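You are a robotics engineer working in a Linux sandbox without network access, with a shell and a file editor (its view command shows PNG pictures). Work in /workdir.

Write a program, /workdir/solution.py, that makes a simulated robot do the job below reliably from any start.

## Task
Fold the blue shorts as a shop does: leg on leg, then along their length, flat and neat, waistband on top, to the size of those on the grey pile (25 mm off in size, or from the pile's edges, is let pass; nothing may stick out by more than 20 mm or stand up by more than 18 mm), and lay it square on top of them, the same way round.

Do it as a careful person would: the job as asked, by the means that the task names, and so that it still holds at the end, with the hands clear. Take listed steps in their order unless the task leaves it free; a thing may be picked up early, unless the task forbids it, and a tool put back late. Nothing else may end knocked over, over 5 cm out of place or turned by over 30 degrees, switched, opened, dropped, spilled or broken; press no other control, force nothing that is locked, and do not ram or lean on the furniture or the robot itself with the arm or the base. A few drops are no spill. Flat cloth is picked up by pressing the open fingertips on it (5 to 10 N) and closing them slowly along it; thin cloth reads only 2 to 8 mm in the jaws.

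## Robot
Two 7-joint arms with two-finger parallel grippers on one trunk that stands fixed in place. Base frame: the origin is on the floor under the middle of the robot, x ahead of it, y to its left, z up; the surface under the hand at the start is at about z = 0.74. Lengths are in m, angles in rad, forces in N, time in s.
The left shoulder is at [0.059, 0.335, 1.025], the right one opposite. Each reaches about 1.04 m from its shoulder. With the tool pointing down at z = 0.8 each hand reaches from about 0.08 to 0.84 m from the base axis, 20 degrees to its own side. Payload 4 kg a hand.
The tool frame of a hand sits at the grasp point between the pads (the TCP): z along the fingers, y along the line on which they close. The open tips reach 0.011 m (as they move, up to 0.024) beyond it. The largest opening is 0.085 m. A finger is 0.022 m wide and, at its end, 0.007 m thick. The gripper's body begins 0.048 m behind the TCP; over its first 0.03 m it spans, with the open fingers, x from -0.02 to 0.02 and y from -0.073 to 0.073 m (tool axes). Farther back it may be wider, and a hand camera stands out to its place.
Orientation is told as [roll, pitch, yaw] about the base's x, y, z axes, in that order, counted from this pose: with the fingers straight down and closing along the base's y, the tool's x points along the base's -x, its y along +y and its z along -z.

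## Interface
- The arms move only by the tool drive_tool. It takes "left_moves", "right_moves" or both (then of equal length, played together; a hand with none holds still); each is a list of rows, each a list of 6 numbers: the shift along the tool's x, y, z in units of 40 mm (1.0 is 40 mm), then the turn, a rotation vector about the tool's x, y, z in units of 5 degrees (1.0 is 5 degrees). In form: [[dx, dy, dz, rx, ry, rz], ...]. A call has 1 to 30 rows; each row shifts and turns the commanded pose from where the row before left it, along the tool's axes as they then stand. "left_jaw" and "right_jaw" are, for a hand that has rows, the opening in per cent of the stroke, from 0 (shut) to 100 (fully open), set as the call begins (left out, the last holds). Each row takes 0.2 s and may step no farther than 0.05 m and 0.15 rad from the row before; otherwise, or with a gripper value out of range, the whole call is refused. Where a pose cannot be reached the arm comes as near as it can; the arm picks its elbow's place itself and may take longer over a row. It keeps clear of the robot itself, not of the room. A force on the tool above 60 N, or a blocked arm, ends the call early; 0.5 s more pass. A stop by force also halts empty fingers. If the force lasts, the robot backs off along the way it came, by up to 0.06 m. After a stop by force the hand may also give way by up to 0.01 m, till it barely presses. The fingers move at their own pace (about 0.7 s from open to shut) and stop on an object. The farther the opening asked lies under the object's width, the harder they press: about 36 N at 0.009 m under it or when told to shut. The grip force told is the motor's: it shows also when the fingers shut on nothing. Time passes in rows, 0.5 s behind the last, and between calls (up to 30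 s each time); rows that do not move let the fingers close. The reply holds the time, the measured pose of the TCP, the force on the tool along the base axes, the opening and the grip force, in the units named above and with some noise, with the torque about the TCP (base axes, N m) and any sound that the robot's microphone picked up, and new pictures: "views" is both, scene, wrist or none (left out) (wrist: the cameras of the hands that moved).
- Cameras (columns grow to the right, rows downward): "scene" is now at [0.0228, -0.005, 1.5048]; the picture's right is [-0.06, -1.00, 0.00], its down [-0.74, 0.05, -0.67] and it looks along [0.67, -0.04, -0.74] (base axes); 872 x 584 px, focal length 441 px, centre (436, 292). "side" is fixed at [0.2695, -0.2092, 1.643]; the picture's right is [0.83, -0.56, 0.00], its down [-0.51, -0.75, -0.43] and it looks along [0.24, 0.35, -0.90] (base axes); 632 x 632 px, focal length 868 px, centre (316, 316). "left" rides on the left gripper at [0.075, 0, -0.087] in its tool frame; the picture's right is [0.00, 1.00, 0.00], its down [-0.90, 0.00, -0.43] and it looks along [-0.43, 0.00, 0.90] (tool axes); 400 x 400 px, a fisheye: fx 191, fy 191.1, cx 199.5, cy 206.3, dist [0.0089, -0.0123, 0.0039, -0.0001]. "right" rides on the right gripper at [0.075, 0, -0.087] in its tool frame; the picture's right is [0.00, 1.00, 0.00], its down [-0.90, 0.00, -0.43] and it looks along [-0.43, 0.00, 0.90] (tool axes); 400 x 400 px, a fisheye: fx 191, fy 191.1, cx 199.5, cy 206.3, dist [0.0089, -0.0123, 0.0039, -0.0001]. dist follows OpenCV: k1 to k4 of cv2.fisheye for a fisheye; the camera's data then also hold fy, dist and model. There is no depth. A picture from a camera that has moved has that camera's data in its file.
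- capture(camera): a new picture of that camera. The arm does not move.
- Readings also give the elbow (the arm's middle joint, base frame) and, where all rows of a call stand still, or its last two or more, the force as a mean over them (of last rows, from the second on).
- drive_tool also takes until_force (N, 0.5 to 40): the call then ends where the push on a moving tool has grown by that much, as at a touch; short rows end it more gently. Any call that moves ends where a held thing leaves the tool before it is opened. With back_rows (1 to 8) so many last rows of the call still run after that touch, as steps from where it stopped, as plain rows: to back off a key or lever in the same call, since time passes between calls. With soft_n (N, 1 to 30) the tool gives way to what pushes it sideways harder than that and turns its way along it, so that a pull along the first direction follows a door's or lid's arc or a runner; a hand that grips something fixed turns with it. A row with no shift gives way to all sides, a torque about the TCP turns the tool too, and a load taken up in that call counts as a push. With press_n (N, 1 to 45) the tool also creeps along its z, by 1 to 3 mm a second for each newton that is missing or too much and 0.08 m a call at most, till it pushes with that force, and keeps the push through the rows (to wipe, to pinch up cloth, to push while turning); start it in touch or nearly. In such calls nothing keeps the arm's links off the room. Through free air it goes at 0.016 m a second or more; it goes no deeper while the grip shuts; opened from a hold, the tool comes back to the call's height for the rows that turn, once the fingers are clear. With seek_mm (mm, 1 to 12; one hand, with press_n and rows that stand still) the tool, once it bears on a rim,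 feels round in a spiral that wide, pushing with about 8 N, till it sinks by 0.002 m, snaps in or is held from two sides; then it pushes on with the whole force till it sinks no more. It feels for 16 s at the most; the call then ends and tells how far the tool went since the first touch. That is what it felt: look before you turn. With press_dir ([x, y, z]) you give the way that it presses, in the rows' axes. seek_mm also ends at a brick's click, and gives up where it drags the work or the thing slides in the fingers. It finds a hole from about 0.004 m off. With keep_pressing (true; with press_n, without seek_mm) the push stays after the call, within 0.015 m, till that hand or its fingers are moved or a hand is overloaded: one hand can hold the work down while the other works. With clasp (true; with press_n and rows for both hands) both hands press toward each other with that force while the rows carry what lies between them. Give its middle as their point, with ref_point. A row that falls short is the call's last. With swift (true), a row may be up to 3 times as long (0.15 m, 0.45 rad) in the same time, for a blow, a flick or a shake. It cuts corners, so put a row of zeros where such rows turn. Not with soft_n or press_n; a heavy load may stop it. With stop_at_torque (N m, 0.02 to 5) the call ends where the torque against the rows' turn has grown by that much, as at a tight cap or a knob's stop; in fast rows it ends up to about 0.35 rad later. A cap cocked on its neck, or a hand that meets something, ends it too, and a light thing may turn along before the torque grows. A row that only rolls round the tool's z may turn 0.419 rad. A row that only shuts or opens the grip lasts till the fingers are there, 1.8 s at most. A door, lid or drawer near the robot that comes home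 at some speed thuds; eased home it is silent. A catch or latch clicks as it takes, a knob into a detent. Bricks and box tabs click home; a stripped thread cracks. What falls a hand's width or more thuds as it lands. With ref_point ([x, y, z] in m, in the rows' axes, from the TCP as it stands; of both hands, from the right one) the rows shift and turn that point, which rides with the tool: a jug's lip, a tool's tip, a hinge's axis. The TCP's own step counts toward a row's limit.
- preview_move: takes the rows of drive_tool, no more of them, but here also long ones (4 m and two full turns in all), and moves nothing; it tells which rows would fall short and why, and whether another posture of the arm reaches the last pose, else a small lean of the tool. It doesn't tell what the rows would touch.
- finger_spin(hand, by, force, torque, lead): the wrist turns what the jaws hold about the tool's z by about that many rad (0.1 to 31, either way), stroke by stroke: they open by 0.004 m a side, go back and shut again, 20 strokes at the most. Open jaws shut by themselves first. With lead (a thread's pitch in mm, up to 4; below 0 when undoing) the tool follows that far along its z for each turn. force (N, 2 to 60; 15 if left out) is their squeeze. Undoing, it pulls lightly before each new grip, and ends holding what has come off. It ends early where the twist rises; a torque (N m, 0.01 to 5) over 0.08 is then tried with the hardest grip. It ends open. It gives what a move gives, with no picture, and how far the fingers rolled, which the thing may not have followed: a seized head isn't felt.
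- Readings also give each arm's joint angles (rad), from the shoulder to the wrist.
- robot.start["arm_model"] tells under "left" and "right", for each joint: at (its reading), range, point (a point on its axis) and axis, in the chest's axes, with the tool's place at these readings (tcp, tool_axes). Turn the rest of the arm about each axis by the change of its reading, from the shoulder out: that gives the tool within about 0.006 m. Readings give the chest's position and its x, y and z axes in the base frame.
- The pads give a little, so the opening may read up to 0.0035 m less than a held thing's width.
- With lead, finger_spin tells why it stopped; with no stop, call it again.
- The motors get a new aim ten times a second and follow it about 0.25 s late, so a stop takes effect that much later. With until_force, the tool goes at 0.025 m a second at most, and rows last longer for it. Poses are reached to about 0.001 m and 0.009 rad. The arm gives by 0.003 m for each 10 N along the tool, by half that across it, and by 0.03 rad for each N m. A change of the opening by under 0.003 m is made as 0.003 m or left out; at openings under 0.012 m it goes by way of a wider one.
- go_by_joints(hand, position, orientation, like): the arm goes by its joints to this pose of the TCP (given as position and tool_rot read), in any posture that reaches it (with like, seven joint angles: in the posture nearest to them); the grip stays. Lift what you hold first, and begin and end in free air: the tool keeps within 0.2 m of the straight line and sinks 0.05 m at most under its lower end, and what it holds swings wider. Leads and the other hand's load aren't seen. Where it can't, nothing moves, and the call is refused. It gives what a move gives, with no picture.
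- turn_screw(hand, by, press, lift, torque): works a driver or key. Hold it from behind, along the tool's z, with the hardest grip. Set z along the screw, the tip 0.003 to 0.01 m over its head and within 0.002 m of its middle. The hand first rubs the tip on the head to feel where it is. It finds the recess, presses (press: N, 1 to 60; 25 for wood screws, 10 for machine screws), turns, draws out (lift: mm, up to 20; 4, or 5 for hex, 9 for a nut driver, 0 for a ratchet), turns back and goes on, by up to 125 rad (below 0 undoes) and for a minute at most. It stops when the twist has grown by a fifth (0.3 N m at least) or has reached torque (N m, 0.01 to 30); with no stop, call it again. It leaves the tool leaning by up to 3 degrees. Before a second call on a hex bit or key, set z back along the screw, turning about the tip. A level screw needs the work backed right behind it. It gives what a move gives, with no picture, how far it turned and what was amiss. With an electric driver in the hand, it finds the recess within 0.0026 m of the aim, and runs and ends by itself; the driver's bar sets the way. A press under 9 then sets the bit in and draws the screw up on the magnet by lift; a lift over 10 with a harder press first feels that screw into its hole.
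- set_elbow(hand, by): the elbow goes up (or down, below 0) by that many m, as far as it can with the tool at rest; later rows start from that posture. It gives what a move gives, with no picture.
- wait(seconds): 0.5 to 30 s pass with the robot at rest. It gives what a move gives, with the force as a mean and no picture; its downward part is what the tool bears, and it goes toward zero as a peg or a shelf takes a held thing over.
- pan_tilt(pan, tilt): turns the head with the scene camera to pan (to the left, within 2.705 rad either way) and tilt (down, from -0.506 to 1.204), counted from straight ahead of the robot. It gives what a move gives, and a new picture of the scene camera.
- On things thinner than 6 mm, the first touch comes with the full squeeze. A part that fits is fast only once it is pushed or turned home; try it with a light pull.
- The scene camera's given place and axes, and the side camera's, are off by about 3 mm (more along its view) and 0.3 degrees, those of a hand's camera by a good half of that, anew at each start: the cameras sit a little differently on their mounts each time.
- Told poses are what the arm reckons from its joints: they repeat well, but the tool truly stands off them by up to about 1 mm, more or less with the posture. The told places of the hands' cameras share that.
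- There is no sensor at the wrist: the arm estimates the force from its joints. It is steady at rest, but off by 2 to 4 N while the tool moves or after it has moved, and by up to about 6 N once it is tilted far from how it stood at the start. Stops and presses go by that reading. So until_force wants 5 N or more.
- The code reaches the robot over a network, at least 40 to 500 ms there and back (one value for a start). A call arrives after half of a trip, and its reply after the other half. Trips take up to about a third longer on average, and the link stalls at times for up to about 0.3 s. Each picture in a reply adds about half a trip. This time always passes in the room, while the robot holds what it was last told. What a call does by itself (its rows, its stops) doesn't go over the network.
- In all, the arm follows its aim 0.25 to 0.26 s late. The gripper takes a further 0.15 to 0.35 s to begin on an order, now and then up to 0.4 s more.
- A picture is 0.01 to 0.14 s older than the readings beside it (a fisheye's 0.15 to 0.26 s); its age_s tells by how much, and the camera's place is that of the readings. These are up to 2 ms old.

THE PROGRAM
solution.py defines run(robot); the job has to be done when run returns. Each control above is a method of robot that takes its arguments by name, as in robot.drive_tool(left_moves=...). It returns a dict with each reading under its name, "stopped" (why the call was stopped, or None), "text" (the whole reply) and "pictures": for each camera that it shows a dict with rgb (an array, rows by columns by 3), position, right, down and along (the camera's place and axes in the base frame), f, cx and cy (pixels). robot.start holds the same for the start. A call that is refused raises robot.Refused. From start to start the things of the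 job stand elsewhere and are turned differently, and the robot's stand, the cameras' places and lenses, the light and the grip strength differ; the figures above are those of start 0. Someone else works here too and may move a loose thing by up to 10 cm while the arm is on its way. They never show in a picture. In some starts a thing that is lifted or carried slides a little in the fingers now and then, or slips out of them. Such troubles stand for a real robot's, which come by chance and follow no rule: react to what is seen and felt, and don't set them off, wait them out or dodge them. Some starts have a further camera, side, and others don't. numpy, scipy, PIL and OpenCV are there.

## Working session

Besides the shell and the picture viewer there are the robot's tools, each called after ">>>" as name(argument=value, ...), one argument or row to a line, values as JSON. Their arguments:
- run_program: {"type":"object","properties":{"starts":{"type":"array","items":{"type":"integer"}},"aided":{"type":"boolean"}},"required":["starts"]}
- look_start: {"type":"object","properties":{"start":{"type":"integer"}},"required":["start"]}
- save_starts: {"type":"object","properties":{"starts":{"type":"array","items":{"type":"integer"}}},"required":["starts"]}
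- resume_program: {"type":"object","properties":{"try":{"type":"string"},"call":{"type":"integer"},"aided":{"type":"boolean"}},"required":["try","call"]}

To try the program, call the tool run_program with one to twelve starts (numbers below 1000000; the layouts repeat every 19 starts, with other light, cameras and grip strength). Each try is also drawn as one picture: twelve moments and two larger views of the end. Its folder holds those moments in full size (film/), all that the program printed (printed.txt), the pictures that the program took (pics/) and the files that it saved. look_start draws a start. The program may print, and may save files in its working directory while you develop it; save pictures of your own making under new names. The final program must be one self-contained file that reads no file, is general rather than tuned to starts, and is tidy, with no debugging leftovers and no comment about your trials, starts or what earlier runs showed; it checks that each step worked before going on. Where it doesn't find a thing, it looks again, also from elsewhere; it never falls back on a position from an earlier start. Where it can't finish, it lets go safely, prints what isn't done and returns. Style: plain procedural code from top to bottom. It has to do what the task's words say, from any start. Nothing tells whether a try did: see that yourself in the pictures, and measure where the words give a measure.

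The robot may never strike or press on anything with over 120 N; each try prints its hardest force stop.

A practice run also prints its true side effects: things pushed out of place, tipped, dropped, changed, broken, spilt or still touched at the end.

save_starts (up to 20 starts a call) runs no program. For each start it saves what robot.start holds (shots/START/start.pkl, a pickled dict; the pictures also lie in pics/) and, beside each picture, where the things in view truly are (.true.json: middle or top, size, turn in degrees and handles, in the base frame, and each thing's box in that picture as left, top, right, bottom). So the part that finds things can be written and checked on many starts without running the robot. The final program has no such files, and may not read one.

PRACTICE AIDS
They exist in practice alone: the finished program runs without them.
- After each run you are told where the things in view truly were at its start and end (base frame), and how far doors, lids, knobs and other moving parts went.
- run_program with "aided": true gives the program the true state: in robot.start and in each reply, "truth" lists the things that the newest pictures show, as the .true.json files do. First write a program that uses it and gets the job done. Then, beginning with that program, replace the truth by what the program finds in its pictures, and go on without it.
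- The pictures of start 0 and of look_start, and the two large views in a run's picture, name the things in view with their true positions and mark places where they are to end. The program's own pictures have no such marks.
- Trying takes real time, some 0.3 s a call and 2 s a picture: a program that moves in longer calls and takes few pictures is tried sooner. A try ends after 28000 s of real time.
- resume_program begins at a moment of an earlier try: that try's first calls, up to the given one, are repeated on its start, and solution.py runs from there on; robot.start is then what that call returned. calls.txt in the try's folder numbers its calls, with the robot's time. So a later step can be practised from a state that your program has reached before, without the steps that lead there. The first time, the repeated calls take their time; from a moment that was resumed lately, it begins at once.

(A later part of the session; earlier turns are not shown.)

>>> run_program(
  starts=[0,4,7,8,16,15,18,6,3,1,5,9],
  aided=true,
)

```text
start 0: the program ran to its end; ended at 176 s after 66 calls; force stops 0; side effects: sleep shorts is still touched; picture: runs/009_start0/film.png
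truly, at the start (base frame, m): blue shorts middle [0.492, -0.053, 0.769], its own corners (two of the hem, then the upper outer ends) [[0.429, 0.019, 0.748], [0.402, -0.095, 0.741], [0.562, -0.084, 0.742], [0.478, 0.045, 0.745]], the middle of its top edge [0.581, 0.02, 0.742], 20% lying open; folded grey shorts middle [0.49, -0.463, 0.764], turned -97.0 degrees; folded grey shorts middle [0.483, -0.467, 0.748], turned -100.0 degrees
truly, at the end (base frame, m): blue shorts middle [0.569, -0.042, 0.748], its own corners (two of the hem, then the upper outer ends) [[0.778, -0.163, 0.754], [0.8, -0.21, 0.742], [0.355, -0.062, 0.779], [0.36, -0.073, 0.765]], the middle of its top edge [0.364, 0.075, 0.759], 48% lying open; folded grey shorts middle [0.49, -0.463, 0.764], turned -97.0 degrees; folded grey shorts middle [0.483, -0.467, 0.748], turned -100.0 degrees

start 4: the program ran to its end; ended at 189 s after 74 calls; force stops 0; side effects: sleep shorts is still touched; picture: runs/009_start4/film.png
truly, at the start (base frame, m): blue shorts middle [0.48, -0.085, 0.769], its own corners (two of the hem, then the upper outer ends) [[0.454, 0.006, 0.748], [0.381, -0.085, 0.741], [0.53, -0.144, 0.742], [0.509, 0.009, 0.745]], the middle of its top edge [0.592, -0.058, 0.742], 20% lying open; folded grey shorts middle [0.409, -0.483, 0.764], turned -91.0 degrees; folded grey shorts middle [0.401, -0.494, 0.748], turned -94.0 degrees
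truly, at the end (base frame, m): blue shorts middle [0.572, -0.087, 0.75], its own corners (two of the hem, then the upper outer ends) [[0.767, -0.21, 0.75], [0.803, -0.235, 0.747], [0.366, -0.1, 0.774], [0.376, -0.093, 0.781]], the middle of its top edge [0.361, 0.018, 0.779], 44% lying open; folded grey shorts middle [0.409, -0.483, 0.764], turned -91.0 degrees; folded grey shorts middle [0.401, -0.494, 0.748], turned -94.0 degrees

start 7: the program ran to its end; ended at 267 s after 107 calls; force stops 0; side effects: none; picture: runs/009_start7/film.png
truly, at the start (base frame, m): blue shorts middle [0.508, -0.066, 0.769], its own corners (two of the hem, then the upper outer ends) [[0.438, -0.002, 0.748], [0.424, -0.119, 0.741], [0.581, -0.089, 0.742], [0.483, 0.029, 0.745]], the middle of its top edge [0.589, 0.017, 0.742], 20% lying open; folded grey shorts middle [0.455, -0.498, 0.764], turned -98.0 degrees; folded grey shorts middle [0.448, -0.501, 0.748], turned -101.0 degrees
truly, at the end (base frame, m): blue shorts middle [0.422, -0.47, 0.789], its own corners (two of the hem, then the upper outer ends) [[0.582, -0.428, 0.78], [0.567, -0.587, 0.748], [0.317, -0.397, 0.751], [0.558, -0.514, 0.803]], the middle of its top edge [0.436, -0.415, 0.819], 25% lying open; folded grey shorts middle [0.455, -0.498, 0.764], turned -98.0 degrees; folded grey shorts middle [0.448, -0.501, 0.748], turned -101.0 degrees

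start 8: the program ran to its end; ended at 220 s after 84 calls; force stops 0; side effects: none; picture: runs/009_start8/film.png
truly, at the start (base frame, m): blue shorts middle [0.532, 0.148, 0.769], its own corners (two of the hem, then the upper outer ends) [[0.48, 0.227, 0.748], [0.437, 0.118, 0.741], [0.597, 0.107, 0.742], [0.531, 0.246, 0.745]], the middle of its top edge [0.63, 0.208, 0.742], 20% lying open
truly, at the end (base frame, m): blue shorts middle [0.511, 0.15, 0.748], its own corners (two of the hem, then the upper outer ends) [[0.393, 0.448, 0.778], [0.377, -0.165, 0.756], [0.705, -0.022, 0.753], [0.714, 0.318, 0.756]], the middle of its top edge [0.716, 0.135, 0.742], 63% lying open; folded grey shorts middle [0.564, -0.405, 0.764], turned -100.0 degrees; folded grey shorts middle [0.559, -0.407, 0.748], turned -103.0 degrees

start 16: the program ran to its end; ended at 205 s after 88 calls; force stops 0; side effects: none; picture: runs/009_start16/film.png
truly, at the start (base frame, m): blue shorts middle [0.608, -0.16, 0.769], its own corners (two of the hem, then the upper outer ends) [[0.578, -0.069, 0.748], [0.509, -0.164, 0.741], [0.661, -0.216, 0.742], [0.633, -0.064, 0.745]], the middle of its top edge [0.719, -0.127, 0.742], 20% lying open; folded grey shorts middle [0.646, -0.542, 0.764], turned -101.0 degrees; folded grey shorts middle [0.641, -0.544, 0.748], turned -104.0 degrees
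truly, at the end (base frame, m): blue shorts middle [0.528, 0.04, 0.748], its own corners (two of the hem, then the upper outer ends) [[0.403, -0.281, 0.742], [0.313, 0.349, 0.769], [0.747, 0.205, 0.759], [0.721, -0.123, 0.77]], the middle of its top edge [0.741, 0.024, 0.753], 72% lying open; folded grey shorts middle [0.646, -0.542, 0.764], turned -101.0 degrees; folded grey shorts middle [0.641, -0.544, 0.748], turned -104.0 degrees

start 15: the program ran to its end; ended at 196 s after 89 calls; force stops 0; side effects: none; picture: runs/009_start15/film.png
truly, at the start (base frame, m): blue shorts middle [0.52, -0.005, 0.769], its own corners (two of the hem, then the upper outer ends) [[0.476, 0.079, 0.748], [0.423, -0.026, 0.741], [0.581, -0.052, 0.742], [0.529, 0.093, 0.745]], the middle of its top edge [0.624, 0.045, 0.742], 20% lying open; folded grey shorts middle [0.646, -0.5, 0.764], turned -66.0 degrees; folded grey shorts middle [0.635, -0.498, 0.748], turned -68.0 degrees
truly, at the end (base frame, m): blue shorts middle [0.669, 0.078, 0.757], its own corners (two of the hem, then the upper outer ends) [[0.739, -0.144, 0.748], [0.451, 0.077, 0.771], [0.703, 0.153, 0.741], [0.684, -0.111, 0.741]], the middle of its top edge [0.747, 0.019, 0.741], 34% lying open; folded grey shorts middle [0.646, -0.5, 0.764], turned -66.0 degrees; folded grey shorts middle [0.635, -0.498, 0.748], turned -68.0 degrees

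start 18: the program ran to its end; ended at 214 s after 84 calls; force stops 0; side effects: none; picture: runs/009_start18/film.png
truly, at the start (base frame, m): blue shorts middle [0.556, -0.093, 0.769], its own corners (two of the hem, then the upper outer ends) [[0.476, -0.041, 0.748], [0.482, -0.159, 0.741], [0.633, -0.103, 0.742], [0.515, -0.003, 0.745]], the middle of its top edge [0.622, 0.003, 0.742], 20% lying open; folded grey shorts middle [0.618, -0.442, 0.764], turned -90.0 degrees; folded grey shorts middle [0.61, -0.455, 0.748], turned -93.0 degrees
truly, at the end (base frame, m): blue shorts middle [0.624, -0.349, 0.794], its own corners (two of the hem, then the upper outer ends) [[0.744, -0.161, 0.761], [0.577, -0.286, 0.773], [0.658, -0.424, 0.806], [0.618, -0.472, 0.796]], the middle of its top edge [0.548, -0.453, 0.783], 22% lying open; folded grey shorts middle [0.618, -0.442, 0.764], turned -90.0 degrees; folded grey shorts middle [0.61, -0.455, 0.748], turned -93.0 degrees

start 6: the program ran to its end; ended at 235 s after 99 calls; force stops 0; side effects: none; picture: runs/009_start6/film.png
truly, at the start (base frame, m): blue shorts middle [0.411, -0.197, 0.769], its own corners (two of the hem, then the upper outer ends) [[0.36, -0.117, 0.748], [0.316, -0.226, 0.741], [0.476, -0.239, 0.742], [0.412, -0.098, 0.745]], the middle of its top edge [0.51, -0.139, 0.742], 20% lying open; folded grey shorts middle [0.504, -0.535, 0.764], turned -70.0 degrees; folded grey shorts middle [0.496, -0.536, 0.748], turned -73.0 degrees
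truly, at the end (base frame, m): blue shorts middle [0.518, -0.515, 0.788], its own corners (two of the hem, then the upper outer ends) [[0.516, -0.655, 0.792], [0.719, -0.529, 0.75], [0.584, -0.543, 0.781], [0.575, -0.493, 0.824]], the middle of its top edge [0.43, -0.476, 0.794], 27% lying open; folded grey shorts middle [0.504, -0.535, 0.764], turned -70.0 degrees; folded grey shorts middle [0.496, -0.536, 0.748], turned -73.0 degrees

start 3: the program ran to its end; ended at 159 s after 63 calls; force stops 0; side effects: none; picture: runs/009_start3/film.png
truly, at the start (base frame, m): blue shorts middle [0.528, -0.225, 0.769], its own corners (two of the hem, then the upper outer ends) [[0.457, -0.162, 0.748], [0.444, -0.278, 0.741], [0.602, -0.248, 0.742], [0.502, -0.13, 0.745]], the middle of its top edge [0.608, -0.142, 0.742], 20% lying open
truly, at the end (base frame, m): blue shorts middle [0.528, -0.229, 0.767], its own corners (two of the hem, then the upper outer ends) [[0.458, -0.164, 0.748], [0.444, -0.28, 0.741], [0.602, -0.249, 0.742], [0.503, -0.132, 0.745]], the middle of its top edge [0.609, -0.146, 0.742], 20% lying open; folded grey shorts middle [0.586, -0.747, 0.764], turned -105.0 degrees; folded grey shorts middle [0.584, -0.747, 0.748], turned -107.0 degrees

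start 1: the program ran to its end; ended at 281 s after 117 calls; force stops 0; side effects: none; picture: runs/009_start1/film.png
truly, at the start (base frame, m): blue shorts middle [0.49, -0.052, 0.769], its own corners (two of the hem, then the upper outer ends) [[0.419, 0.011, 0.748], [0.407, -0.106, 0.741], [0.564, -0.074, 0.742], [0.463, 0.043, 0.745]], the middle of its top edge [0.569, 0.032, 0.742], 20% lying open; folded grey shorts middle [0.601, -0.548, 0.764], turned -71.0 degrees; folded grey shorts middle [0.593, -0.55, 0.748], turned -73.0 degrees
truly, at the end (base frame, m): blue shorts middle [0.665, -0.493, 0.785], its own corners (two of the hem, then the upper outer ends) [[0.711, -0.58, 0.774], [0.748, -0.393, 0.741], [0.804, -0.443, 0.77], [0.691, -0.533, 0.791]], the middle of its top edge [0.726, -0.558, 0.791], 28% lying open; folded grey shorts middle [0.601, -0.548, 0.764], turned -71.0 degrees; folded grey shorts middle [0.593, -0.55, 0.748], turned -73.0 degrees

start 5: the program ran to its end; ended at 233 s after 91 calls; force stops 0; side effects: none; picture: runs/009_start5/film.png
truly, at the start (base frame, m): blue shorts middle [0.638, -0.229, 0.769], its own corners (two of the hem, then the upper outer ends) [[0.554, -0.184, 0.748], [0.57, -0.3, 0.741], [0.715, -0.233, 0.742], [0.59, -0.142, 0.745]], the middle of its top edge [0.696, -0.129, 0.742], 20% lying open; folded grey shorts middle [0.597, -0.554, 0.764], turned -82.0 degrees; folded grey shorts middle [0.593, -0.562, 0.748], turned -84.0 degrees
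truly, at the end (base frame, m): blue shorts middle [0.635, -0.512, 0.791], its own corners (two of the hem, then the upper outer ends) [[0.74, -0.526, 0.747], [0.642, -0.347, 0.741], [0.751, -0.532, 0.78], [0.571, -0.597, 0.833]], the middle of its top edge [0.633, -0.601, 0.798], 29% lying open; folded grey shorts middle [0.597, -0.554, 0.764], turned -82.0 degrees; folded grey shorts middle [0.593, -0.562, 0.748], turned -84.0 degrees

start 9: the program crashed; ended at 20 s after 4 calls; force stops 0; side effects: none; picture: runs/009_start9/film.png
truly, at the start (base frame, m): blue shorts middle [0.575, 0.184, 0.769], its own corners (two of the hem, then the upper outer ends) [[0.542, 0.274, 0.748], [0.476, 0.177, 0.741], [0.629, 0.13, 0.742], [0.597, 0.281, 0.745]], the middle of its top edge [0.684, 0.22, 0.742], 20% lying open; folded grey shorts middle [0.588, -0.185, 0.764], turned -79.0 degrees; folded grey shorts middle [0.585, -0.191, 0.748], turned -82.0 degrees
truly, at the end (base frame, m): blue shorts middle [0.575, 0.184, 0.769], its own corners (two of the hem, then the upper outer ends) [[0.542, 0.274, 0.748], [0.476, 0.177, 0.741], [0.629, 0.13, 0.742], [0.597, 0.281, 0.745]], the middle of its top edge [0.684, 0.22, 0.742], 20% lying open
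Traceback (most recent call last):
  File "solution.py", line 553, in run
    W['pile'] = uv(placed(PILE, S['P']))[:, 1].max()
                                ~^^^^^
KeyError: 'P'
```

```bash
cd /workdir; for s in 0 4 7 8 16 15 18 6 3 1 5; do echo "=== $s"; grep -E "SETUP|STATE|LOST|END|FLAT|HALF|FOLDED|NO POSE|tip|hem at|  !" runs/009_start$s/log.txt | cut -c1-230; done
```

```text
=== 0
[4| 18.1|  25] SETUP {'release': 0, 'swing': False, 'f1': 0, 'carry': 0, 'w': 0.04, 'inset': 0.012} {'a': np.float64(-0.008726646259971648), 'near': np.float64(0.2694975029929413), 'left': np.float64(0.5562723139085949), 'pile': n
[5| 19.2|  27] STATE None 0.043 [0.621, -0.046, 2.387] 0.38652855
[12| 37.6| 337] tip [0.455, 0.079] 0.257
[21| 58.8| 686] tip [0.439, 0.017] 0.449
[30| 79.6| 903] tip [0.47, -0.112] 0.578
[40|104.7|1150] STATE wide 0.174 [0.692, 0.157, 3.238] 0.90955555
[51|130.7|1377] STATE waist 0.21 [0.364, 0.086, -0.024] 0.9681772
[52|133.9|1380] FLAT [0.365, 0.081, 0.008] 0.75420386
[60|158.8|1666] HALF [0.369, 0.091, -0.004] 0.9250341
[66|175.7|1842]      ! left hand out of reach, approached as far as the arm can: row 5 (row 5: the arm would meet the other arm; short by 0.005 m and 0.052 rad)
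[66|175.7|1842]      ! right hand out of reach, approached as far as the arm can: row 5 (row 5: the arm would meet the other arm; short by 0.005 m and 0.052 rad)
[66|175.7|1842] END Lost('stopped in row 5 (left hand): the arm was blocked (arm near the other arm); the commanded pose is now the measured one')
=== 4
[4| 18.3|  25] SETUP {'release': 1, 'swing': True, 'f1': 0, 'carry': 1, 'w': 0.036, 'inset': 0.02} {'a': np.float64(0.0), 'near': np.float64(0.22417586404430706), 'left': np.float64(0.48925147985487755), 'pile': np.float64(-0.3266
[5| 19.5|  27] STATE None 0.042 [0.625, 0.025, 3.087] 0.30924636
[12| 37.3| 336] tip [0.377, -0.031] 0.335
[21| 58.3| 625] tip [0.309, -0.185] 0.624
[31| 84.8| 912] STATE wide 0.121 [0.571, 0.051, 2.962] 0.45333973
[44|112.0|1166] STATE wide 0.165 [0.686, 0.071, 3.222] 0.91773254
[56|142.1|1481] STATE waist 0.217 [0.368, 0.045, 0.013] 0.9690719
[57|145.0|1485] FLAT [0.374, 0.059, -0.057] 0.765381
[66|168.1|1775] HALF [0.393, 0.031, 0.03] 0.8217845
[71|184.9|1943] NO POSE left [0.269, -0.001, 0.855] 1.365
[71|184.9|1943] NO POSE right [0.273, -0.135, 0.855] -1.532
[72|187.2|1965]      ! left hand out of reach, approached as far as the arm can: row 5 (row 5: the arm would meet the other arm; short by 0.005 m and 0.052 rad)
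[72|187.2|1965]      ! right hand out of reach, approached as far as the arm can: row 5 (row 5: the arm would meet the other arm; short by 0.004 m and 0.052 rad)
[73|187.2|1968] hem at 0.455
[74|188.4|1975]      ! left hand out of reach, approached as far as the arm can: row 1 (row 1: the arm would meet the other arm; short by 0.01 m and 0.052 rad)
[74|188.4|1975]      ! right hand out of reach, approached as far as the arm can: row 1 (row 1: the arm would meet the other arm; short by 0.009 m and 0.035 rad)
[74|188.4|1975] END Lost('stopped in row 1 (left hand): the arm was blocked (arm near the other arm); the commanded pose is now the measured one')
=== 7
[4| 18.6|  27] SETUP {'release': 2, 'swing': False, 'f1': 0, 'carry': 2, 'w': 0.05, 'inset': 0.02} {'a': np.float64(0.0), 'near': np.float64(0.22341444256003395), 'left': np.float64(0.5932441310363282), 'pile': np.float64(-0.32671
[5| 19.9|  29] STATE None 0.045 [0.642, -0.052, 2.503] 0.38895637
[12| 37.9| 345] tip [0.42, 0.047] 0.257
[21| 58.3| 643] tip [0.423, -0.027] 0.461
[30| 79.1| 854] tip [0.351, -0.135] 0.57
[41|103.5|1178] STATE wide 0.138 [0.572, 0.202, 3.533] 0.94477886
[41|103.5|1178] LOST out of reach
[44|107.1|1183] STATE hems 0.138 [0.572, 0.202, 3.533] 0.9449301
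[51|125.7|1353] tip [0.261, -0.181] 0.628
[60|147.1|1632] tip [0.429, -0.151] 0.585
[71|172.1|1966] STATE wide 0.149 [0.654, 0.116, 3.313] 0.9670872
[82|202.2|2148] STATE waist 0.211 [0.352, 0.055, -0.045] 0.9956687
[83|205.1|2151] FLAT [0.355, 0.051, -0.021] 0.7747949
[91|230.0|2277] HALF [0.351, 0.06, 0.009] 0.89113057
[100|247.3|2361] hem at 0.533
[106|264.2|2424] FOLDED [0.395, -0.533, -0.272] 0.3973178 [0.455, -0.498, -0.14]
=== 8
[4| 19.9|  28] SETUP {'release': 0, 'swing': True, 'f1': 0, 'carry': 1, 'w': 0.05, 'inset': 0.02} {'a': np.float64(-0.008726646259971648), 'near': np.float64(0.31436907575855444), 'left': np.float64(0.6883802631106156), 'pile': np
[5| 21.3|  30] STATE None 0.044 [0.631, 0.289, 3.353] 0.31264278
[12| 39.2| 348] tip [0.522, 0.056] 0.346
[21| 60.8| 628] tip [0.436, -0.102] 0.634
[31| 88.1| 899] STATE wide 0.11 [0.569, 0.06, 2.714] 0.687971
[38|107.6|1095] LOST stopped in row 3 (left hand): the held thing left the tool; the commanded pose is now the measured one
[45|124.7|1200] STATE hems 0.085 [0.93, 0.052, 2.531] 0.3863312
[52|142.7|1373] tip [0.471, -0.107] 0.637
[61|165.3|1661] tip [0.392, -0.064] 0.602
[71|189.1|1956] STATE wide 0.139 [0.671, 0.113, 3.069] 0.48492607
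=== 16
[4| 19.2|  26] SETUP {'release': 1, 'swing': False, 'f1': 1, 'carry': 2, 'w': 0.04, 'inset': 0.012} {'a': np.float64(0.0), 'near': np.float64(0.31804460841857796), 'left': np.float64(0.4458388395103118), 'pile': np.float64(-0.3650
[5| 20.2|  28] STATE None 0.048 [0.712, -0.29, 2.912] 0.333077
[12| 38.0| 324] tip [0.471, -0.015] 0.306
[21| 60.5| 617] tip [0.517, -0.127] 0.524
[30| 79.3| 811] tip [0.405, -0.145] 0.547
[39| 98.9|1031] tip [0.392, -0.083] 0.488
[50|121.8|1310] STATE wide 0.121 [0.589, 0.025, 3.558] 0.49017859
[62|144.4|1626] STATE wide 0.081 [0.529, 0.037, 3.35] 0.5306186
[69|161.1|1838] tip [0.534, -0.199] 0.596
[78|180.9|2000] tip [0.473, -0.223] 0.619
=== 15
[4| 16.9|  23] SETUP {'release': 2, 'swing': True, 'f1': 1, 'carry': 0, 'w': 0.036, 'inset': 0.02} {'a': np.float64(0.0), 'near': np.float64(0.32240385732542964), 'left': np.float64(0.5956377367259194), 'pile': np.float64(-0.30521
[5| 17.8|  26] STATE None 0.035 [0.618, 0.15, 3.362] 0.28528383
[12| 34.6| 313] tip [0.52, -0.013] 0.339
[21| 53.8| 583] tip [0.406, -0.143] 0.604
[32| 78.5| 864] STATE wide 0.098 [0.561, 0.018, 2.873] 0.5300996
[39| 95.2|1021] tip [0.514, -0.109] 0.564
[48|116.9|1260] tip [0.466, -0.133] 0.588
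[56|135.1|1521] LOST stopped in row 7 (right hand): the held thing left the tool; the commanded pose is now the measured one
[61|144.4|1639] STATE wide 0.049 [0.766, 0.063, 3.461] 0.41786426
[65|151.0|1648] LOST missed
[68|156.3|1656] STATE wide 0.05 [0.773, 0.003, 3.162] 0.42353642
[72|164.2|1664] LOST missed
[75|170.4|1673] STATE wide 0.05 [0.773, 0.003, 3.16] 0.42138407
[79|177.5|1682] LOST missed
[82|183.5|1690] STATE wide 0.05 [0.773, 0.003, 3.161] 0.4222465
[86|190.7|1699] LOST missed
=== 18
[4| 18.9|  24] SETUP {'release': 0, 'swing': False, 'f1': 1, 'carry': 2, 'w': 0.036, 'inset': 0.02} {'a': np.float64(0.0), 'near': np.float64(0.37591157894737237), 'left': np.float64(0.486766484210525), 'pile': np.float64(-0.288),
[5| 20.2|  28] STATE None 0.048 [0.696, -0.067, 2.668] 0.38262513
[12| 38.3| 326] tip [0.52, 0.087] 0.256
[21| 59.2| 626] tip [0.452, -0.205] 0.648
[31| 87.6| 892] STATE wide 0.178 [0.848, 0.094, 3.127] 0.9839987
[35| 95.5| 939] LOST missed
[38|103.5| 996] STATE None 0.177 [0.851, 0.091, 3.119] 0.9951545
[49|129.3|1236] STATE waist 0.224 [0.423, 0.088, 0.031] 0.9608619
[50|132.3|1240] FLAT [0.427, 0.084, 0.05] 0.7592994
[68|173.7|1644] HALF [0.489, 0.069, 0.271] 0.53044164
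[77|196.1|1920] hem at 0.535
[83|210.5|1999] FOLDED [0.669, -0.35, -0.045] 0.48301947 [0.618, -0.442, 0.0]
=== 6
[4| 18.4|  25] SETUP {'release': 1, 'swing': True, 'f1': 1, 'carry': 0, 'w': 0.05, 'inset': 0.02} {'a': np.float64(0.0), 'near': np.float64(0.2264576659038876), 'left': np.float64(0.3897257525083583), 'pile': np.float64(-0.3447986
[5| 19.6|  28] STATE None 0.045 [0.556, -0.292, 3.235] 0.32859635
[12| 37.9| 343] tip [0.364, -0.064] 0.338
[21| 61.2| 664] tip [0.409, -0.285] 0.625
[31| 86.0| 925] STATE wide 0.135 [0.63, 0.102, 3.319] 0.47692537
[41|109.2|1174] STATE wide 0.163 [0.694, 0.034, 3.167] 0.99652505
[53|135.1|1432] STATE waist 0.219 [0.366, 0.02, 0.016] 0.9972245
[54|138.0|1437] FLAT [0.374, 0.033, -0.045] 0.77393377
[74|180.6|1945] HALF [0.38, -0.047, 0.473] 0.41854635
[81|194.9|2003] hem at 0.533
[86|206.2|2083] FOLDED [0.701, -0.018, 0.654] 0.4347068 [0.504, -0.535, 0.349]
=== 3
[4| 19.8|  27] SETUP {'release': 2, 'swing': False, 'f1': 2, 'carry': 1, 'w': 0.04, 'inset': 0.012} {'a': np.float64(0.0), 'near': np.float64(0.27259226240539003), 'left': np.float64(0.34920504625735743), 'pile': np.float64(-0.563
[5| 21.2|  30] STATE None 0.048 [0.667, -0.218, 2.464] 0.37783772
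[9| 34.0| 188] LOST missed
[12| 40.5| 257] STATE wide 0.051 [0.684, -0.235, 2.448] 0.39114836
[16| 49.7| 279] LOST missed
[19| 56.2| 304] STATE wide 0.051 [0.685, -0.236, 2.438] 0.39130417
[23| 65.1| 324] LOST missed
[26| 71.7| 342] STATE wide 0.051 [0.685, -0.235, 2.446] 0.39172712
[30| 80.8| 364] LOST missed
[33| 87.7| 385] STATE wide 0.051 [0.684, -0.235, 2.445] 0.39280948
[37| 96.5| 405] LOST missed
[40|103.2| 425] STATE wide 0.051 [0.684, -0.235, 2.448] 0.39351016
[44|111.9| 443] LOST missed
[47|119.2| 459] STATE wide 0.051 [0.684, -0.236, 2.441] 0.3911851
[51|129.0| 476] LOST missed
[54|137.0| 493] STATE wide 0.051 [0.685, -0.235, 2.447] 0.39256194
[58|146.9| 514] LOST missed
=== 1
[4| 18.0|  24] SETUP {'release': 0, 'swing': True, 'f1': 2, 'carry': 0, 'w': 0.04, 'inset': 0.012} {'a': np.float64(0.0), 'near': np.float64(0.27130663351390727), 'left': np.float64(0.5449308231950967), 'pile': np.float64(-0.35908
[5| 19.2|  28] STATE None 0.045 [0.621, -0.035, 2.514] 0.39036885
[12| 38.4| 320] tip [0.451, 0.038] 0.262
[21| 59.8| 666] tip [0.503, -0.039] 0.473
[30| 79.3| 872] tip [0.415, -0.105] 0.535
[39|101.5|1105] tip [0.397, -0.163] 0.594
[49|123.9|1335] STATE wide 0.146 [0.664, 0.043, 3.223] 0.44341213
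[60|148.0|1643] STATE wide 0.163 [0.718, 0.04, 3.104] 0.9936641
[71|171.4|1906] STATE waist 0.222 [0.355, 0.058, 0.013] 0.9908981
[72|174.9|1910] FLAT [0.362, 0.051, 0.049] 0.7796743
[90|218.6|2122] HALF [0.367, 0.081, 0.009] 0.5774863
[96|236.3|2198]      ! right hand out of reach, approached as far as the arm can: row 5 (row 5: the arm would meet the other arm; short by 0.028 m and 0.07 rad)
[97|236.3|2201] hem at 0.455
[105|255.3|2257] FOLDED [0.669, -0.074, -0.01] 0.49110138 [0.601, -0.548, 0.332]
=== 5
[4| 19.9|  26] SETUP {'release': 1, 'swing': False, 'f1': 2, 'carry': 1, 'w': 0.036, 'inset': 0.02} {'a': np.float64(0.0), 'near': np.float64(0.37372867573846347), 'left': np.float64(0.3841062064387636), 'pile': np.float64(-0.3829
[5| 21.2|  28] STATE None 0.048 [0.78, -0.206, 2.681] 0.36316836
[12| 41.3| 345] tip [0.517, 0.007] 0.245
[21| 61.6| 612] tip [0.492, -0.313] 0.649
[31| 88.0| 874] STATE wide 0.174 [0.833, 0.043, 3.281] 0.9939773
[43|115.9|1139] STATE waist 0.22 [0.428, -0.008, 0.05] 0.94901675
[44|119.6|1143] FLAT [0.437, -0.024, 0.105] 0.772263
[66|174.5|1688] HALF [0.446, 0.06, -0.153] 0.68775713
[71|186.8|1770] NO POSE left [0.269, 0.058, 0.855] 1.421
[71|186.8|1770] NO POSE right [0.289, -0.078, 0.841] -1.496
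[71|186.8|1770] NO POSE right [0.249, -0.074, 0.855] -1.496
[72|192.1|1856]      ! right hand out of reach, approached as far as the arm can: row 3 (row 3: the arm would meet the other arm; short by 0.017 m and 0.105 rad)
[73|192.1|1861] hem at 0.455
[78|204.7|1949] FOLDED [0.697, -0.112, -0.129] 0.5414726 [0.597, -0.554, 0.14]
```

View /workdir/runs/009_start0/film.png

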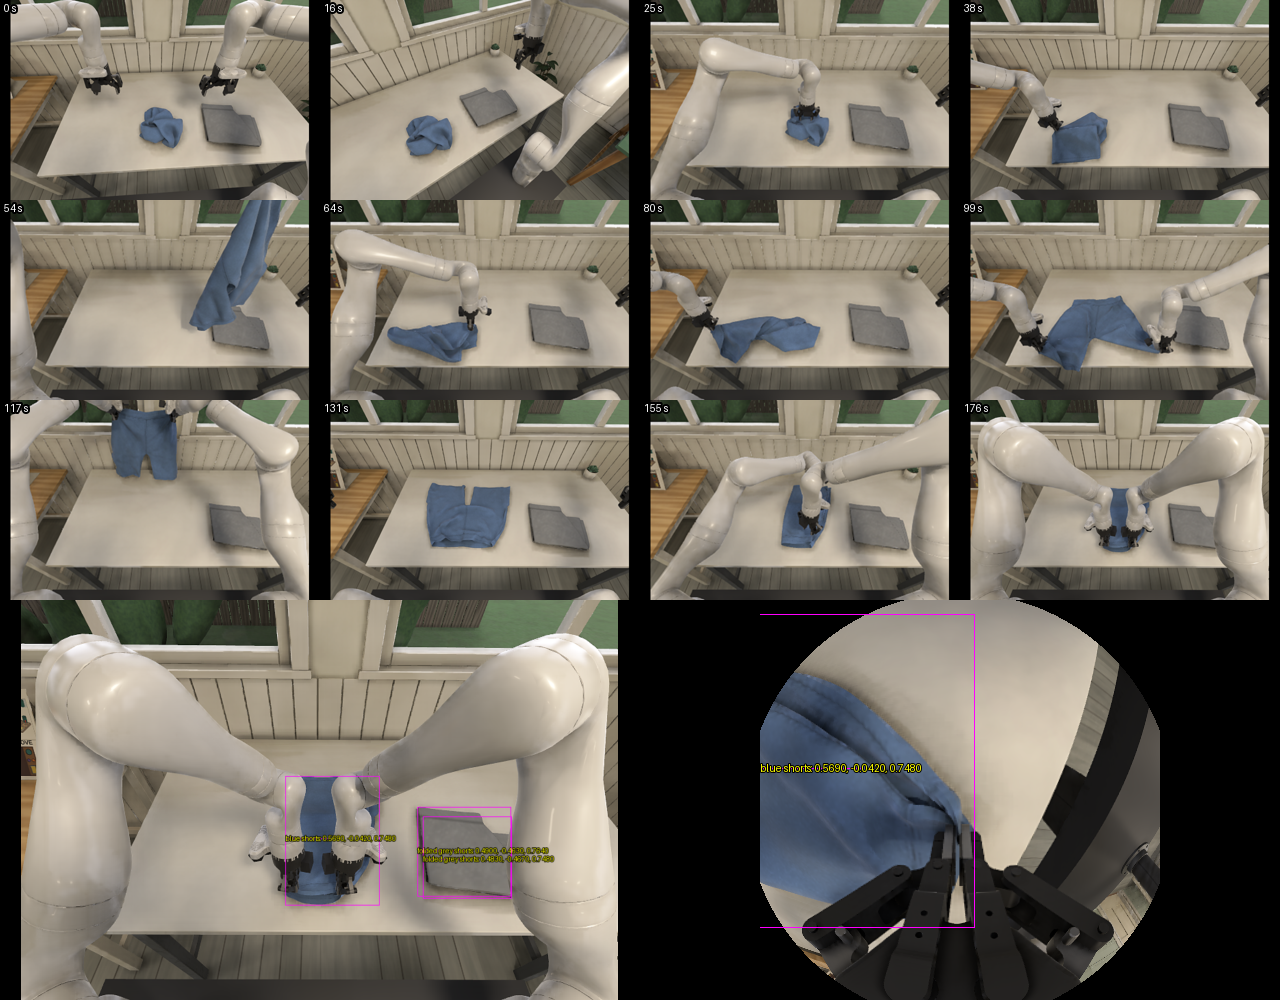

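```bash
cd /workdir; cat dev/cam.py; ls runs/009_start0/pics | tr '\n' ' '; echo; cat runs/009_start0/log.txt | cut -c1-260 | sed -n '50,140p'
```

```text
import numpy as np, cv2, json
def load(path):
    c=json.load(open(path+'.json'))
    c={k:(np.array(v) if isinstance(v,list) else v) for k,v in c.items()}
    c['rgb']=cv2.imread(path+'.png')[...,::-1].copy()
    return c
def project(c,P):
    d=np.asarray(P,float)-c['position']
    x,y,z=d@c['right'],d@c['down'],d@c['along']
    if c.get('model')=='fisheye':
        r=np.hypot(x,y)+1e-12; t=np.arctan2(r,z); k=c['dist']
        s=t*(1+k[0]*t**2+k[1]*t**4+k[2]*t**6+k[3]*t**8)/r
        return np.stack([c['cx']+c['f']*x*s,c['cy']+c['fy']*y*s],-1)
    z=np.maximum(z,1e-6)
    return np.stack([c['cx']+c['f']*x/z,c['cy']+c['f']*y/z],-1)
def top(c,x0,x1,y0,y1,z,res=0.001):
    X,Y=np.meshgrid(np.arange(x1,x0,-res),np.arange(y1,y0,-res),indexing='ij')
    uv=project(c,np.stack([X,Y,np.full_like(X,z)],-1)).astype(np.float32)
    return cv2.remap(c['rgb'],uv[...,0],uv[...,1],cv2.INTER_CUBIC)
000_left.json 000_left.png 000_right.json 000_right.png 000_scene.json 000_scene.png 000_side.json 000_side.png 005_scene.json 005_scene.png 006_scene.json 006_scene.png 007_scene.json 007_scene.png 008_left.json 008_left.png 017_scene.json 017_scene.png 020_left.json 020_left.png 030_scene.json 030_scene.png 033_left.json 033_left.png 042_scene.json 042_scene.png 043_right.json 043_right.png 054_scene.json 054_scene.png 055_left.json 055_left.png 055_right.json 055_right.png 059_left.json 059_left.png 059_right.json 059_right.png 063_scene.json 063_scene.png 067_left.json 067_left.png 067_right.json 067_right.png 068_scene.json 068_scene.png 069_left.json 069_left.png 070_left.json 070_left.png 070_right.json 070_right.png 074_left.json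 074_left.png 074_right.json 074_right.png 078_left.json 078_left.png 078_right.json 078_right.png 080_scene.json 080_scene.png 081_right.json 081_right.png 082_left.json 082_left.png 082_right.json 082_right.png 086_left.json 086_left.png 086_right.json 086_right.png 
[36| 95.0|1072]   drive 3   ('l', [0.818, 0.386, 1.199, 0.688, 0.047, 0.009], [-1.4, -1.3, -1.0], 0.0036, [-0.3, -0.9, -0.2]) ('r', [0.812, -0.225, 1.199, 0.683, 0.1, 1.922], [-1.0, 1.0, -2.5], 0.0028, [-0.2, -1.2, 1.5])
[37| 99.1|1119]   drive 15   ('l', [0.338, 0.393, 0.789, -0.206, -0.043, -0.009], [1.9, 0.6, -0.6], 0.0036, [-0.8, -0.8, -0.6]) ('r', [0.332, -0.217, 0.789, -0.165, -0.072, 1.904], [1.1, 0.1, -0.3], 0.0028, [-0.3, -1.2, 0.5])
[38|100.5|1135]   drive 1 left_ja=47 right_j=47  ('l', [0.338, 0.393, 0.789, -0.206, -0.043, -0.009], [1.7, 1.1, -0.6], 0.0405, [-0.8, -0.8, -0.6]) ('r', [0.332, -0.217, 0.789, -0.165, -0.072, 1.904], [0.7, -0.6, -0.4], 0.0396, [-0.3, -1.2, 0.5])
[39|101.5|1144]   drive 2   ('l', [0.346, 0.394, 0.878, -0.206, -0.043, -0.009], [-0.6, 1.2, -0.6], 0.0405, [-0.9, -1.0, -0.4]) ('r', [0.338, -0.214, 0.878, -0.165, -0.072, 1.904], [1.2, -1.4, -2.0], 0.0396, [-0.4, -1.4, 0.6])
[40|104.7|1150]   drive 9 swift=True views=scene  ('l', [0.38, 0.57, 1.08, 0.0, 0.0, 0.0], [-1.4, -0.7, -0.2], 0.0405, [-1.4, -1.2, 0.2]) ('r', [0.38, -0.57, 1.08, 0.0, 0.0, 0.0], [-0.9, -2.2, 0.2], 0.0396, [-1.4, -1.3, 0.2])
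[40|104.7|1150]    TRUTH 0.787 0.73 [[0.341, 0.332, 0.745], [0.319, -0.211, 0.756], [0.704, -0.013, 0.757], [0.67, 0.285, 0.743]] [0.692, 0.148, 0.741]
[40|104.7|1150] STATE wide 0.174 [0.692, 0.157, 3.238] 0.90955555
[41|108.5|1156]   drive 9 left_ja=47 right_j=47 swift=True views=wrist  ('l', [0.676, 0.29, 0.852, -0.0, 0.0, -0.689], [-2.0, 0.6, -0.9], 0.0405, [-0.3, -1.0, 0.2]) ('r', [0.715, 0.011, 0.854, 0.102, 0.123, 0.881], [0.6, -1.6, -0.9], 0.0396, [0.3, -0.9, 0.2])
[41|108.5|1156]    TRUTH 0.787 0.73 [[0.341, 0.332, 0.745], [0.319, -0.211, 0.756], [0.704, -0.013, 0.757], [0.67, 0.285, 0.743]] [0.692, 0.148, 0.741]
[41|108.5|1156] pinch ('left', [0.683, 0.3], [0.669, 0.292]) ('right', [0.721, -0.001], [0.696, -0.02])
[42|110.0|1164]   drive 3   ('l', [0.662, 0.283, 0.767, -0.0, 0.0, -0.689], [0.4, 1.5, 3.3], 0.0407, [-0.3, -0.9, 0.1]) ('r', [0.687, -0.011, 0.768, 0.025, 0.031, 0.881], [1.2, -1.6, 4.2], 0.04, [0.2, -0.9, 0.1])
[43|111.1|1176]   drive 2 press_n=7  ('l', [0.661, 0.285, 0.765, -0.004, 0.003, -0.686], [0.0, 1.5, 5.6], 0.0407, [-0.3, -0.9, 0.1]) ('r', [0.687, -0.012, 0.765, 0.021, 0.037, 0.878], [0.7, -1.2, 5.4], 0.04, [0.2, -0.9, 0.1])
[44|113.9|1209]   drive 1 press_n=7 left_ja=0 right_j=0 views=wrist  ('l', [0.662, 0.283, 0.767, -0.008, 0.005, -0.686], [-1.5, -0.2, 6.4], 0.0036, [-0.3, -0.9, 0.1]) ('r', [0.686, -0.01, 0.767, 0.025, 0.037, 0.883], [0.0, 1.0, 6.6], 0.0043, [0.2, -0.9, 0.1])
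[44|113.9|1209]    TRUTH 0.775 0.73 [[0.34, 0.329, 0.745], [0.315, -0.205, 0.756], [0.692, -0.003, 0.743], [0.668, 0.281, 0.741]] [0.696, 0.148, 0.741]
[45|117.5|1258]   drive 14 swift=True  ('l', [0.917, 0.223, 1.222, 1.041, -0.135, -1.523], [0.0, -4.2, -3.1], 0.0036, [-0.2, -1.1, 1.0]) ('r', [0.915, -0.065, 1.22, 1.087, 0.344, 1.616], [-2.2, 0.3, -3.0], 0.0041, [0.0, -1.0, 0.9])
[46|118.7|1273]   drive 3   ('l', [0.918, 0.238, 1.223, 1.014, -0.114, -1.523], [-0.5, -6.6, -2.4], 0.0036, [-0.2, -1.1, 1.0]) ('r', [0.914, -0.079, 1.22, 1.092, 0.327, 1.616], [-1.0, 4.5, -2.2], 0.0041, [0.0, -1.0, 0.9])
[47|118.7|1275]    TRUTH 1.222 0.16 [[0.928, 0.335, 0.768], [0.978, -0.145, 0.749], [0.935, -0.06, 1.207], [0.938, 0.223, 1.206]] [1.011, 0.081, 1.153]
[48|123.4|1338]   drive 19   ('l', [0.389, 0.24, 0.786, -0.029, 0.008, -2.361], [0.2, -7.3, -0.4], 0.0036, [-0.5, -1.2, 1.0]) ('r', [0.385, -0.068, 0.786, 0.0, 0.0, 2.349], [2.9, 6.0, 0.3], 0.0041, [0.0, -1.1, 0.7])
[49|126.1|1362]   drive 1 left_ja=47 right_j=47  ('l', [0.389, 0.24, 0.786, -0.029, 0.008, -2.361], [-2.0, 0.3, -0.6], 0.0405, [-0.5, -1.2, 1.0]) ('r', [0.385, -0.068, 0.786, 0.0, 0.0, 2.349], [0.5, -0.4, -1.8], 0.04, [0.0, -1.1, 0.7])
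[50|127.2|1372]   drive 2 views=wrist  ('l', [0.39, 0.24, 0.876, -0.029, 0.008, -2.361], [-1.3, 0.9, -1.1], 0.0405, [-0.6, -1.4, 1.1]) ('r', [0.385, -0.068, 0.876, 0.0, 0.0, 2.349], [0.7, -0.4, -0.6], 0.04, [-0.1, -1.3, 0.8])
[50|127.2|1372]    TRUTH 0.771 0.89 [[0.834, 0.335, 0.741], [0.812, -0.219, 0.746], [0.371, -0.059, 0.762], [0.383, 0.229, 0.752]] [0.389, 0.084, 0.759]
[51|130.7|1377]   drive 10 swift=True views=scene  ('l', [0.38, 0.57, 1.08, 0.0, 0.0, 0.0], [-0.7, 0.1, -1.1], 0.0405, [-1.4, -1.1, 0.3]) ('r', [0.38, -0.57, 1.08, 0.0, 0.0, 0.0], [1.4, -1.2, -0.7], 0.04, [-1.4, -1.2, 0.2])
[51|130.7|1377]    TRUTH 0.771 0.89 [[0.834, 0.335, 0.741], [0.812, -0.219, 0.746], [0.371, -0.059, 0.762], [0.383, 0.229, 0.752]] [0.389, 0.084, 0.759]
[51|130.7|1377] STATE waist 0.21 [0.364, 0.086, -0.024] 0.9681772
[52|133.9|1380]   drive 8 swift=True views=wrist  ('l', [0.635, 0.071, 1.103, 0.273, -0.125, -0.431], [-1.3, -2.3, -1.0], 0.0405, [0.0, -1.0, -0.3])
[52|133.9|1380]    TRUTH 0.771 0.89 [[0.834, 0.335, 0.741], [0.812, -0.219, 0.746], [0.371, -0.059, 0.762], [0.383, 0.229, 0.752]] [0.389, 0.084, 0.759]
[52|133.9|1380] FLAT [0.365, 0.081, 0.008] 0.75420386
[53|138.3|1387]   drive 11 left_ja=47 right_j=47 swift=True views=wrist  ('l', [0.842, 0.34, 0.855, 0.315, -0.246, -0.663], [-0.2, -0.2, -0.9], 0.0405, [-0.3, -1.0, 0.5]) ('r', [0.382, 0.244, 0.852, -0.0, -0.0, 0.793], [0.7, -0.2, -0.1], 0.04, [0.8, -0.9, -0.6
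[53|138.3|1387]    TRUTH 0.771 0.89 [[0.834, 0.335, 0.741], [0.812, -0.219, 0.746], [0.371, -0.059, 0.762], [0.383, 0.229, 0.752]] [0.389, 0.084, 0.759]
[53|138.3|1387] pinch ('left', [0.848, 0.35], [0.831, 0.34]) ('right', [0.373, 0.252], [0.366, 0.244])
[54|139.9|1392]   drive 3   ('l', [0.827, 0.329, 0.77, 0.252, -0.197, -0.663], [-0.9, 0.0, 1.0], 0.0407, [-0.3, -0.9, 0.5]) ('r', [0.375, 0.236, 0.767, -0.0, -0.0, 0.793], [1.2, 0.4, 4.9], 0.0405, [0.8, -0.8, -0.7])
[55|140.9|1399]   drive 2 press_n=7  ('l', [0.826, 0.33, 0.766, 0.258, -0.195, -0.663], [-1.7, 0.2, 5.0], 0.0407, [-0.3, -0.9, 0.5]) ('r', [0.376, 0.234, 0.765, 0.003, 0.0, 0.793], [0.1, 0.5, 5.8], 0.04, [0.8, -0.8, -0.7])
[56|146.6|1502]   drive 1 press_n=7 left_ja=0 right_j=0 views=wrist  ('l', [0.826, 0.327, 0.768, 0.258, -0.2, -0.66], [-1.6, -2.0, 7.5], 0.0043, [-0.3, -0.9, 0.5]) ('r', [0.378, 0.234, 0.767, 0.0, -0.006, 0.791], [1.1, -1.5, 6.7], 0.0036, [0.8, -0.8, -0.7])
[56|146.6|1502]    TRUTH 0.77 0.89 [[0.827, 0.328, 0.741], [0.81, -0.219, 0.747], [0.37, -0.052, 0.761], [0.382, 0.238, 0.751]] [0.385, 0.087, 0.749]
[57|152.0|1603]   drive 19   ('l', [0.781, -0.181, 0.781, 0.537, -0.384, 0.682], [0.7, -2.8, 0.3], 0.0024, [0.5, -0.5, -1.6]) ('r', [0.397, -0.051, 0.786, 0.0, 0.0, -0.78], [-1.1, -0.1, 1.3], 0.0032, [0.4, -0.5, -2.0])
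[58|153.5|1630]   drive 1 left_ja=47 right_j=47  ('l', [0.781, -0.181, 0.781, 0.537, -0.384, 0.682], [1.5, -1.6, 0.8], 0.0412, [0.5, -0.5, -1.6]) ('r', [0.397, -0.051, 0.786, 0.0, 0.0, -0.78], [-0.9, 0.2, 1.1], 0.0405, [0.4, -0.5, -2.0])
[59|154.7|1654]   drive 2 views=wrist  ('l', [0.761, -0.167, 0.863, 0.537, -0.384, 0.682], [0.6, -1.0, -0.1], 0.0407, [0.4, -0.6, -1.7]) ('r', [0.397, -0.051, 0.876, 0.0, 0.0, -0.78], [1.6, -1.0, -1.2], 0.0405, [0.3, -0.6, -1.9])
[59|154.7|1654]    TRUTH 0.777 0.47 [[0.789, -0.185, 0.755], [0.809, -0.224, 0.742], [0.365, -0.056, 0.76], [0.38, -0.064, 0.758]] [0.391, 0.081, 0.746]
[60|158.8|1666]   drive 10 swift=True views=scene  ('l', [0.38, 0.57, 1.08, 0.0, 0.0, 0.0], [-0.3, 0.5, -0.8], 0.0405, [-1.5, -1.4, 0.1]) ('r', [0.38, -0.57, 1.08, 0.0, 0.0, 0.0], [0.8, -0.7, 0.4], 0.0405, [-1.2, -0.7, 0.5])
[60|158.8|1666]    TRUTH 0.777 0.47 [[0.789, -0.185, 0.755], [0.809, -0.224, 0.742], [0.365, -0.056, 0.76], [0.38, -0.064, 0.758]] [0.391, 0.081, 0.746]
[60|158.8|1666] HALF [0.369, 0.091, -0.004] 0.9250341
[61|162.1|1670]   drive 8 swift=True views=wrist  ('r', [0.639, -0.049, 1.103, 0.269, 0.133, 0.458], [0.4, 0.4, -1.4], 0.0405, [0.1, -0.8, -0.3])
[61|162.1|1670]    TRUTH 0.777 0.47 [[0.789, -0.185, 0.755], [0.809, -0.224, 0.742], [0.365, -0.056, 0.76], [0.38, -0.064, 0.758]] [0.391, 0.081, 0.746]
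[62|165.8|1677]   drive 10 left_ja=47 right_j=47 swift=True views=wrist  ('l', [0.38, 0.06, 0.858, -0.073, -0.312, 1.34], [0.0, 0.1, -2.5], 0.0405, [0.3, -0.2, -1.5]) ('r', [0.379, -0.067, 0.858, -0.071, 0.312, -1.348], [0.9, -1.4, 0.9], 0.0405, [0.2, -0.4, -1
[62|165.8|1677]    TRUTH 0.777 0.47 [[0.789, -0.185, 0.755], [0.809, -0.224, 0.742], [0.365, -0.056, 0.76], [0.38, -0.064, 0.758]] [0.391, 0.081, 0.746]
[62|165.8|1677] pinch ('left', [0.369, 0.063], [0.365, 0.063]) ('right', [0.368, -0.071], [0.357, -0.071])
[63|167.3|1689]   drive 3   ('l', [0.376, 0.061, 0.773, -0.082, -0.35, 1.34], [-1.3, -0.3, 1.7], 0.0407, [0.2, -0.3, -1.4]) ('r', [0.369, -0.069, 0.773, -0.089, 0.39, -1.346], [-0.8, -0.3, 8.5], 0.0405, [0.1, -0.5, -1.4])
[64|168.3|1709]   drive 2 press_n=7  ('l', [0.377, 0.063, 0.768, -0.078, -0.35, 1.337], [1.9, 1.6, 6.3], 0.0412, [0.2, -0.3, -1.4]) ('r', [0.367, -0.069, 0.77, -0.09, 0.395, -1.343], [-0.8, -0.2, 8.5], 0.0405, [0.1, -0.5, -1.4])
[65|173.9|1811]   drive 1 press_n=7 left_ja=0 right_j=0 views=wrist  ('l', [0.378, 0.063, 0.77, -0.077, -0.348, 1.338], [2.0, -3.1, 8.5], 0.0024, [0.2, -0.3, -1.4]) ('r', [0.367, -0.068, 0.771, -0.096, 0.389, -1.342], [-0.1, 0.8, 7.5], 0.0052, [0.1, -0.5, -1.4
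[65|173.9|1811]    TRUTH 0.777 0.48 [[0.787, -0.175, 0.754], [0.807, -0.22, 0.742], [0.368, -0.062, 0.757], [0.37, -0.07, 0.743]] [0.379, 0.083, 0.744]
[66|175.7|1842]   drive 11  stopped in row 5 (left hand): the arm was blocked (arm near the other arm); the commanded pose is now the measured one ('l', [0.363, 0.058, 0.793, -0.136, -0.05, 1.343], [-1.1, -0.5, -0.6], 0.0024, [0.7, 0.1, -1.8]) ('r', [0.357, -0
[66|175.7|1842]      ! left hand out of reach, approached as far as the arm can: row 5 (row 5: the arm would meet the other arm; short by 0.005 m and 0.052 rad)
[66|175.7|1842]      ! right hand out of reach, approached as far as the arm can: row 5 (row 5: the arm would meet the other arm; short by 0.005 m and 0.052 rad)
[66|175.7|1842] END Lost('stopped in row 5 (left hand): the arm was blocked (arm near the other arm); the commanded pose is now the measured one')
```

```bash
cd /workdir; cat runs/009_start0/pics/068_scene.json; echo; sed -n '48,66p' runs/009_start0/calls.txt | cut -c1-200
```

```text
{"position": [0.0221, -0.0001, 1.5036], "right": [-0.0011, -1.0, 0.0], "down": [-0.7519, 0.0009, -0.6593], "along": [0.6593, -0.0007, -0.7519], "f": 440.6, "cx": 436.0, "cy": 292.0, "age_s": 0.027}
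48 123.4 s drive_tool
49 126.1 s drive_tool
50 127.2 s drive_tool
51 130.7 s drive_tool
52 133.9 s drive_tool
53 138.3 s drive_tool
54 139.9 s drive_tool
55 140.9 s drive_tool
56 146.6 s drive_tool
57 152.0 s drive_tool
58 153.5 s drive_tool
59 154.7 s drive_tool
60 158.8 s drive_tool
61 162.1 s drive_tool
62 165.8 s drive_tool
63 167.3 s drive_tool
64 168.3 s drive_tool
65 173.9 s drive_tool
66 175.7 s drive_tool
```

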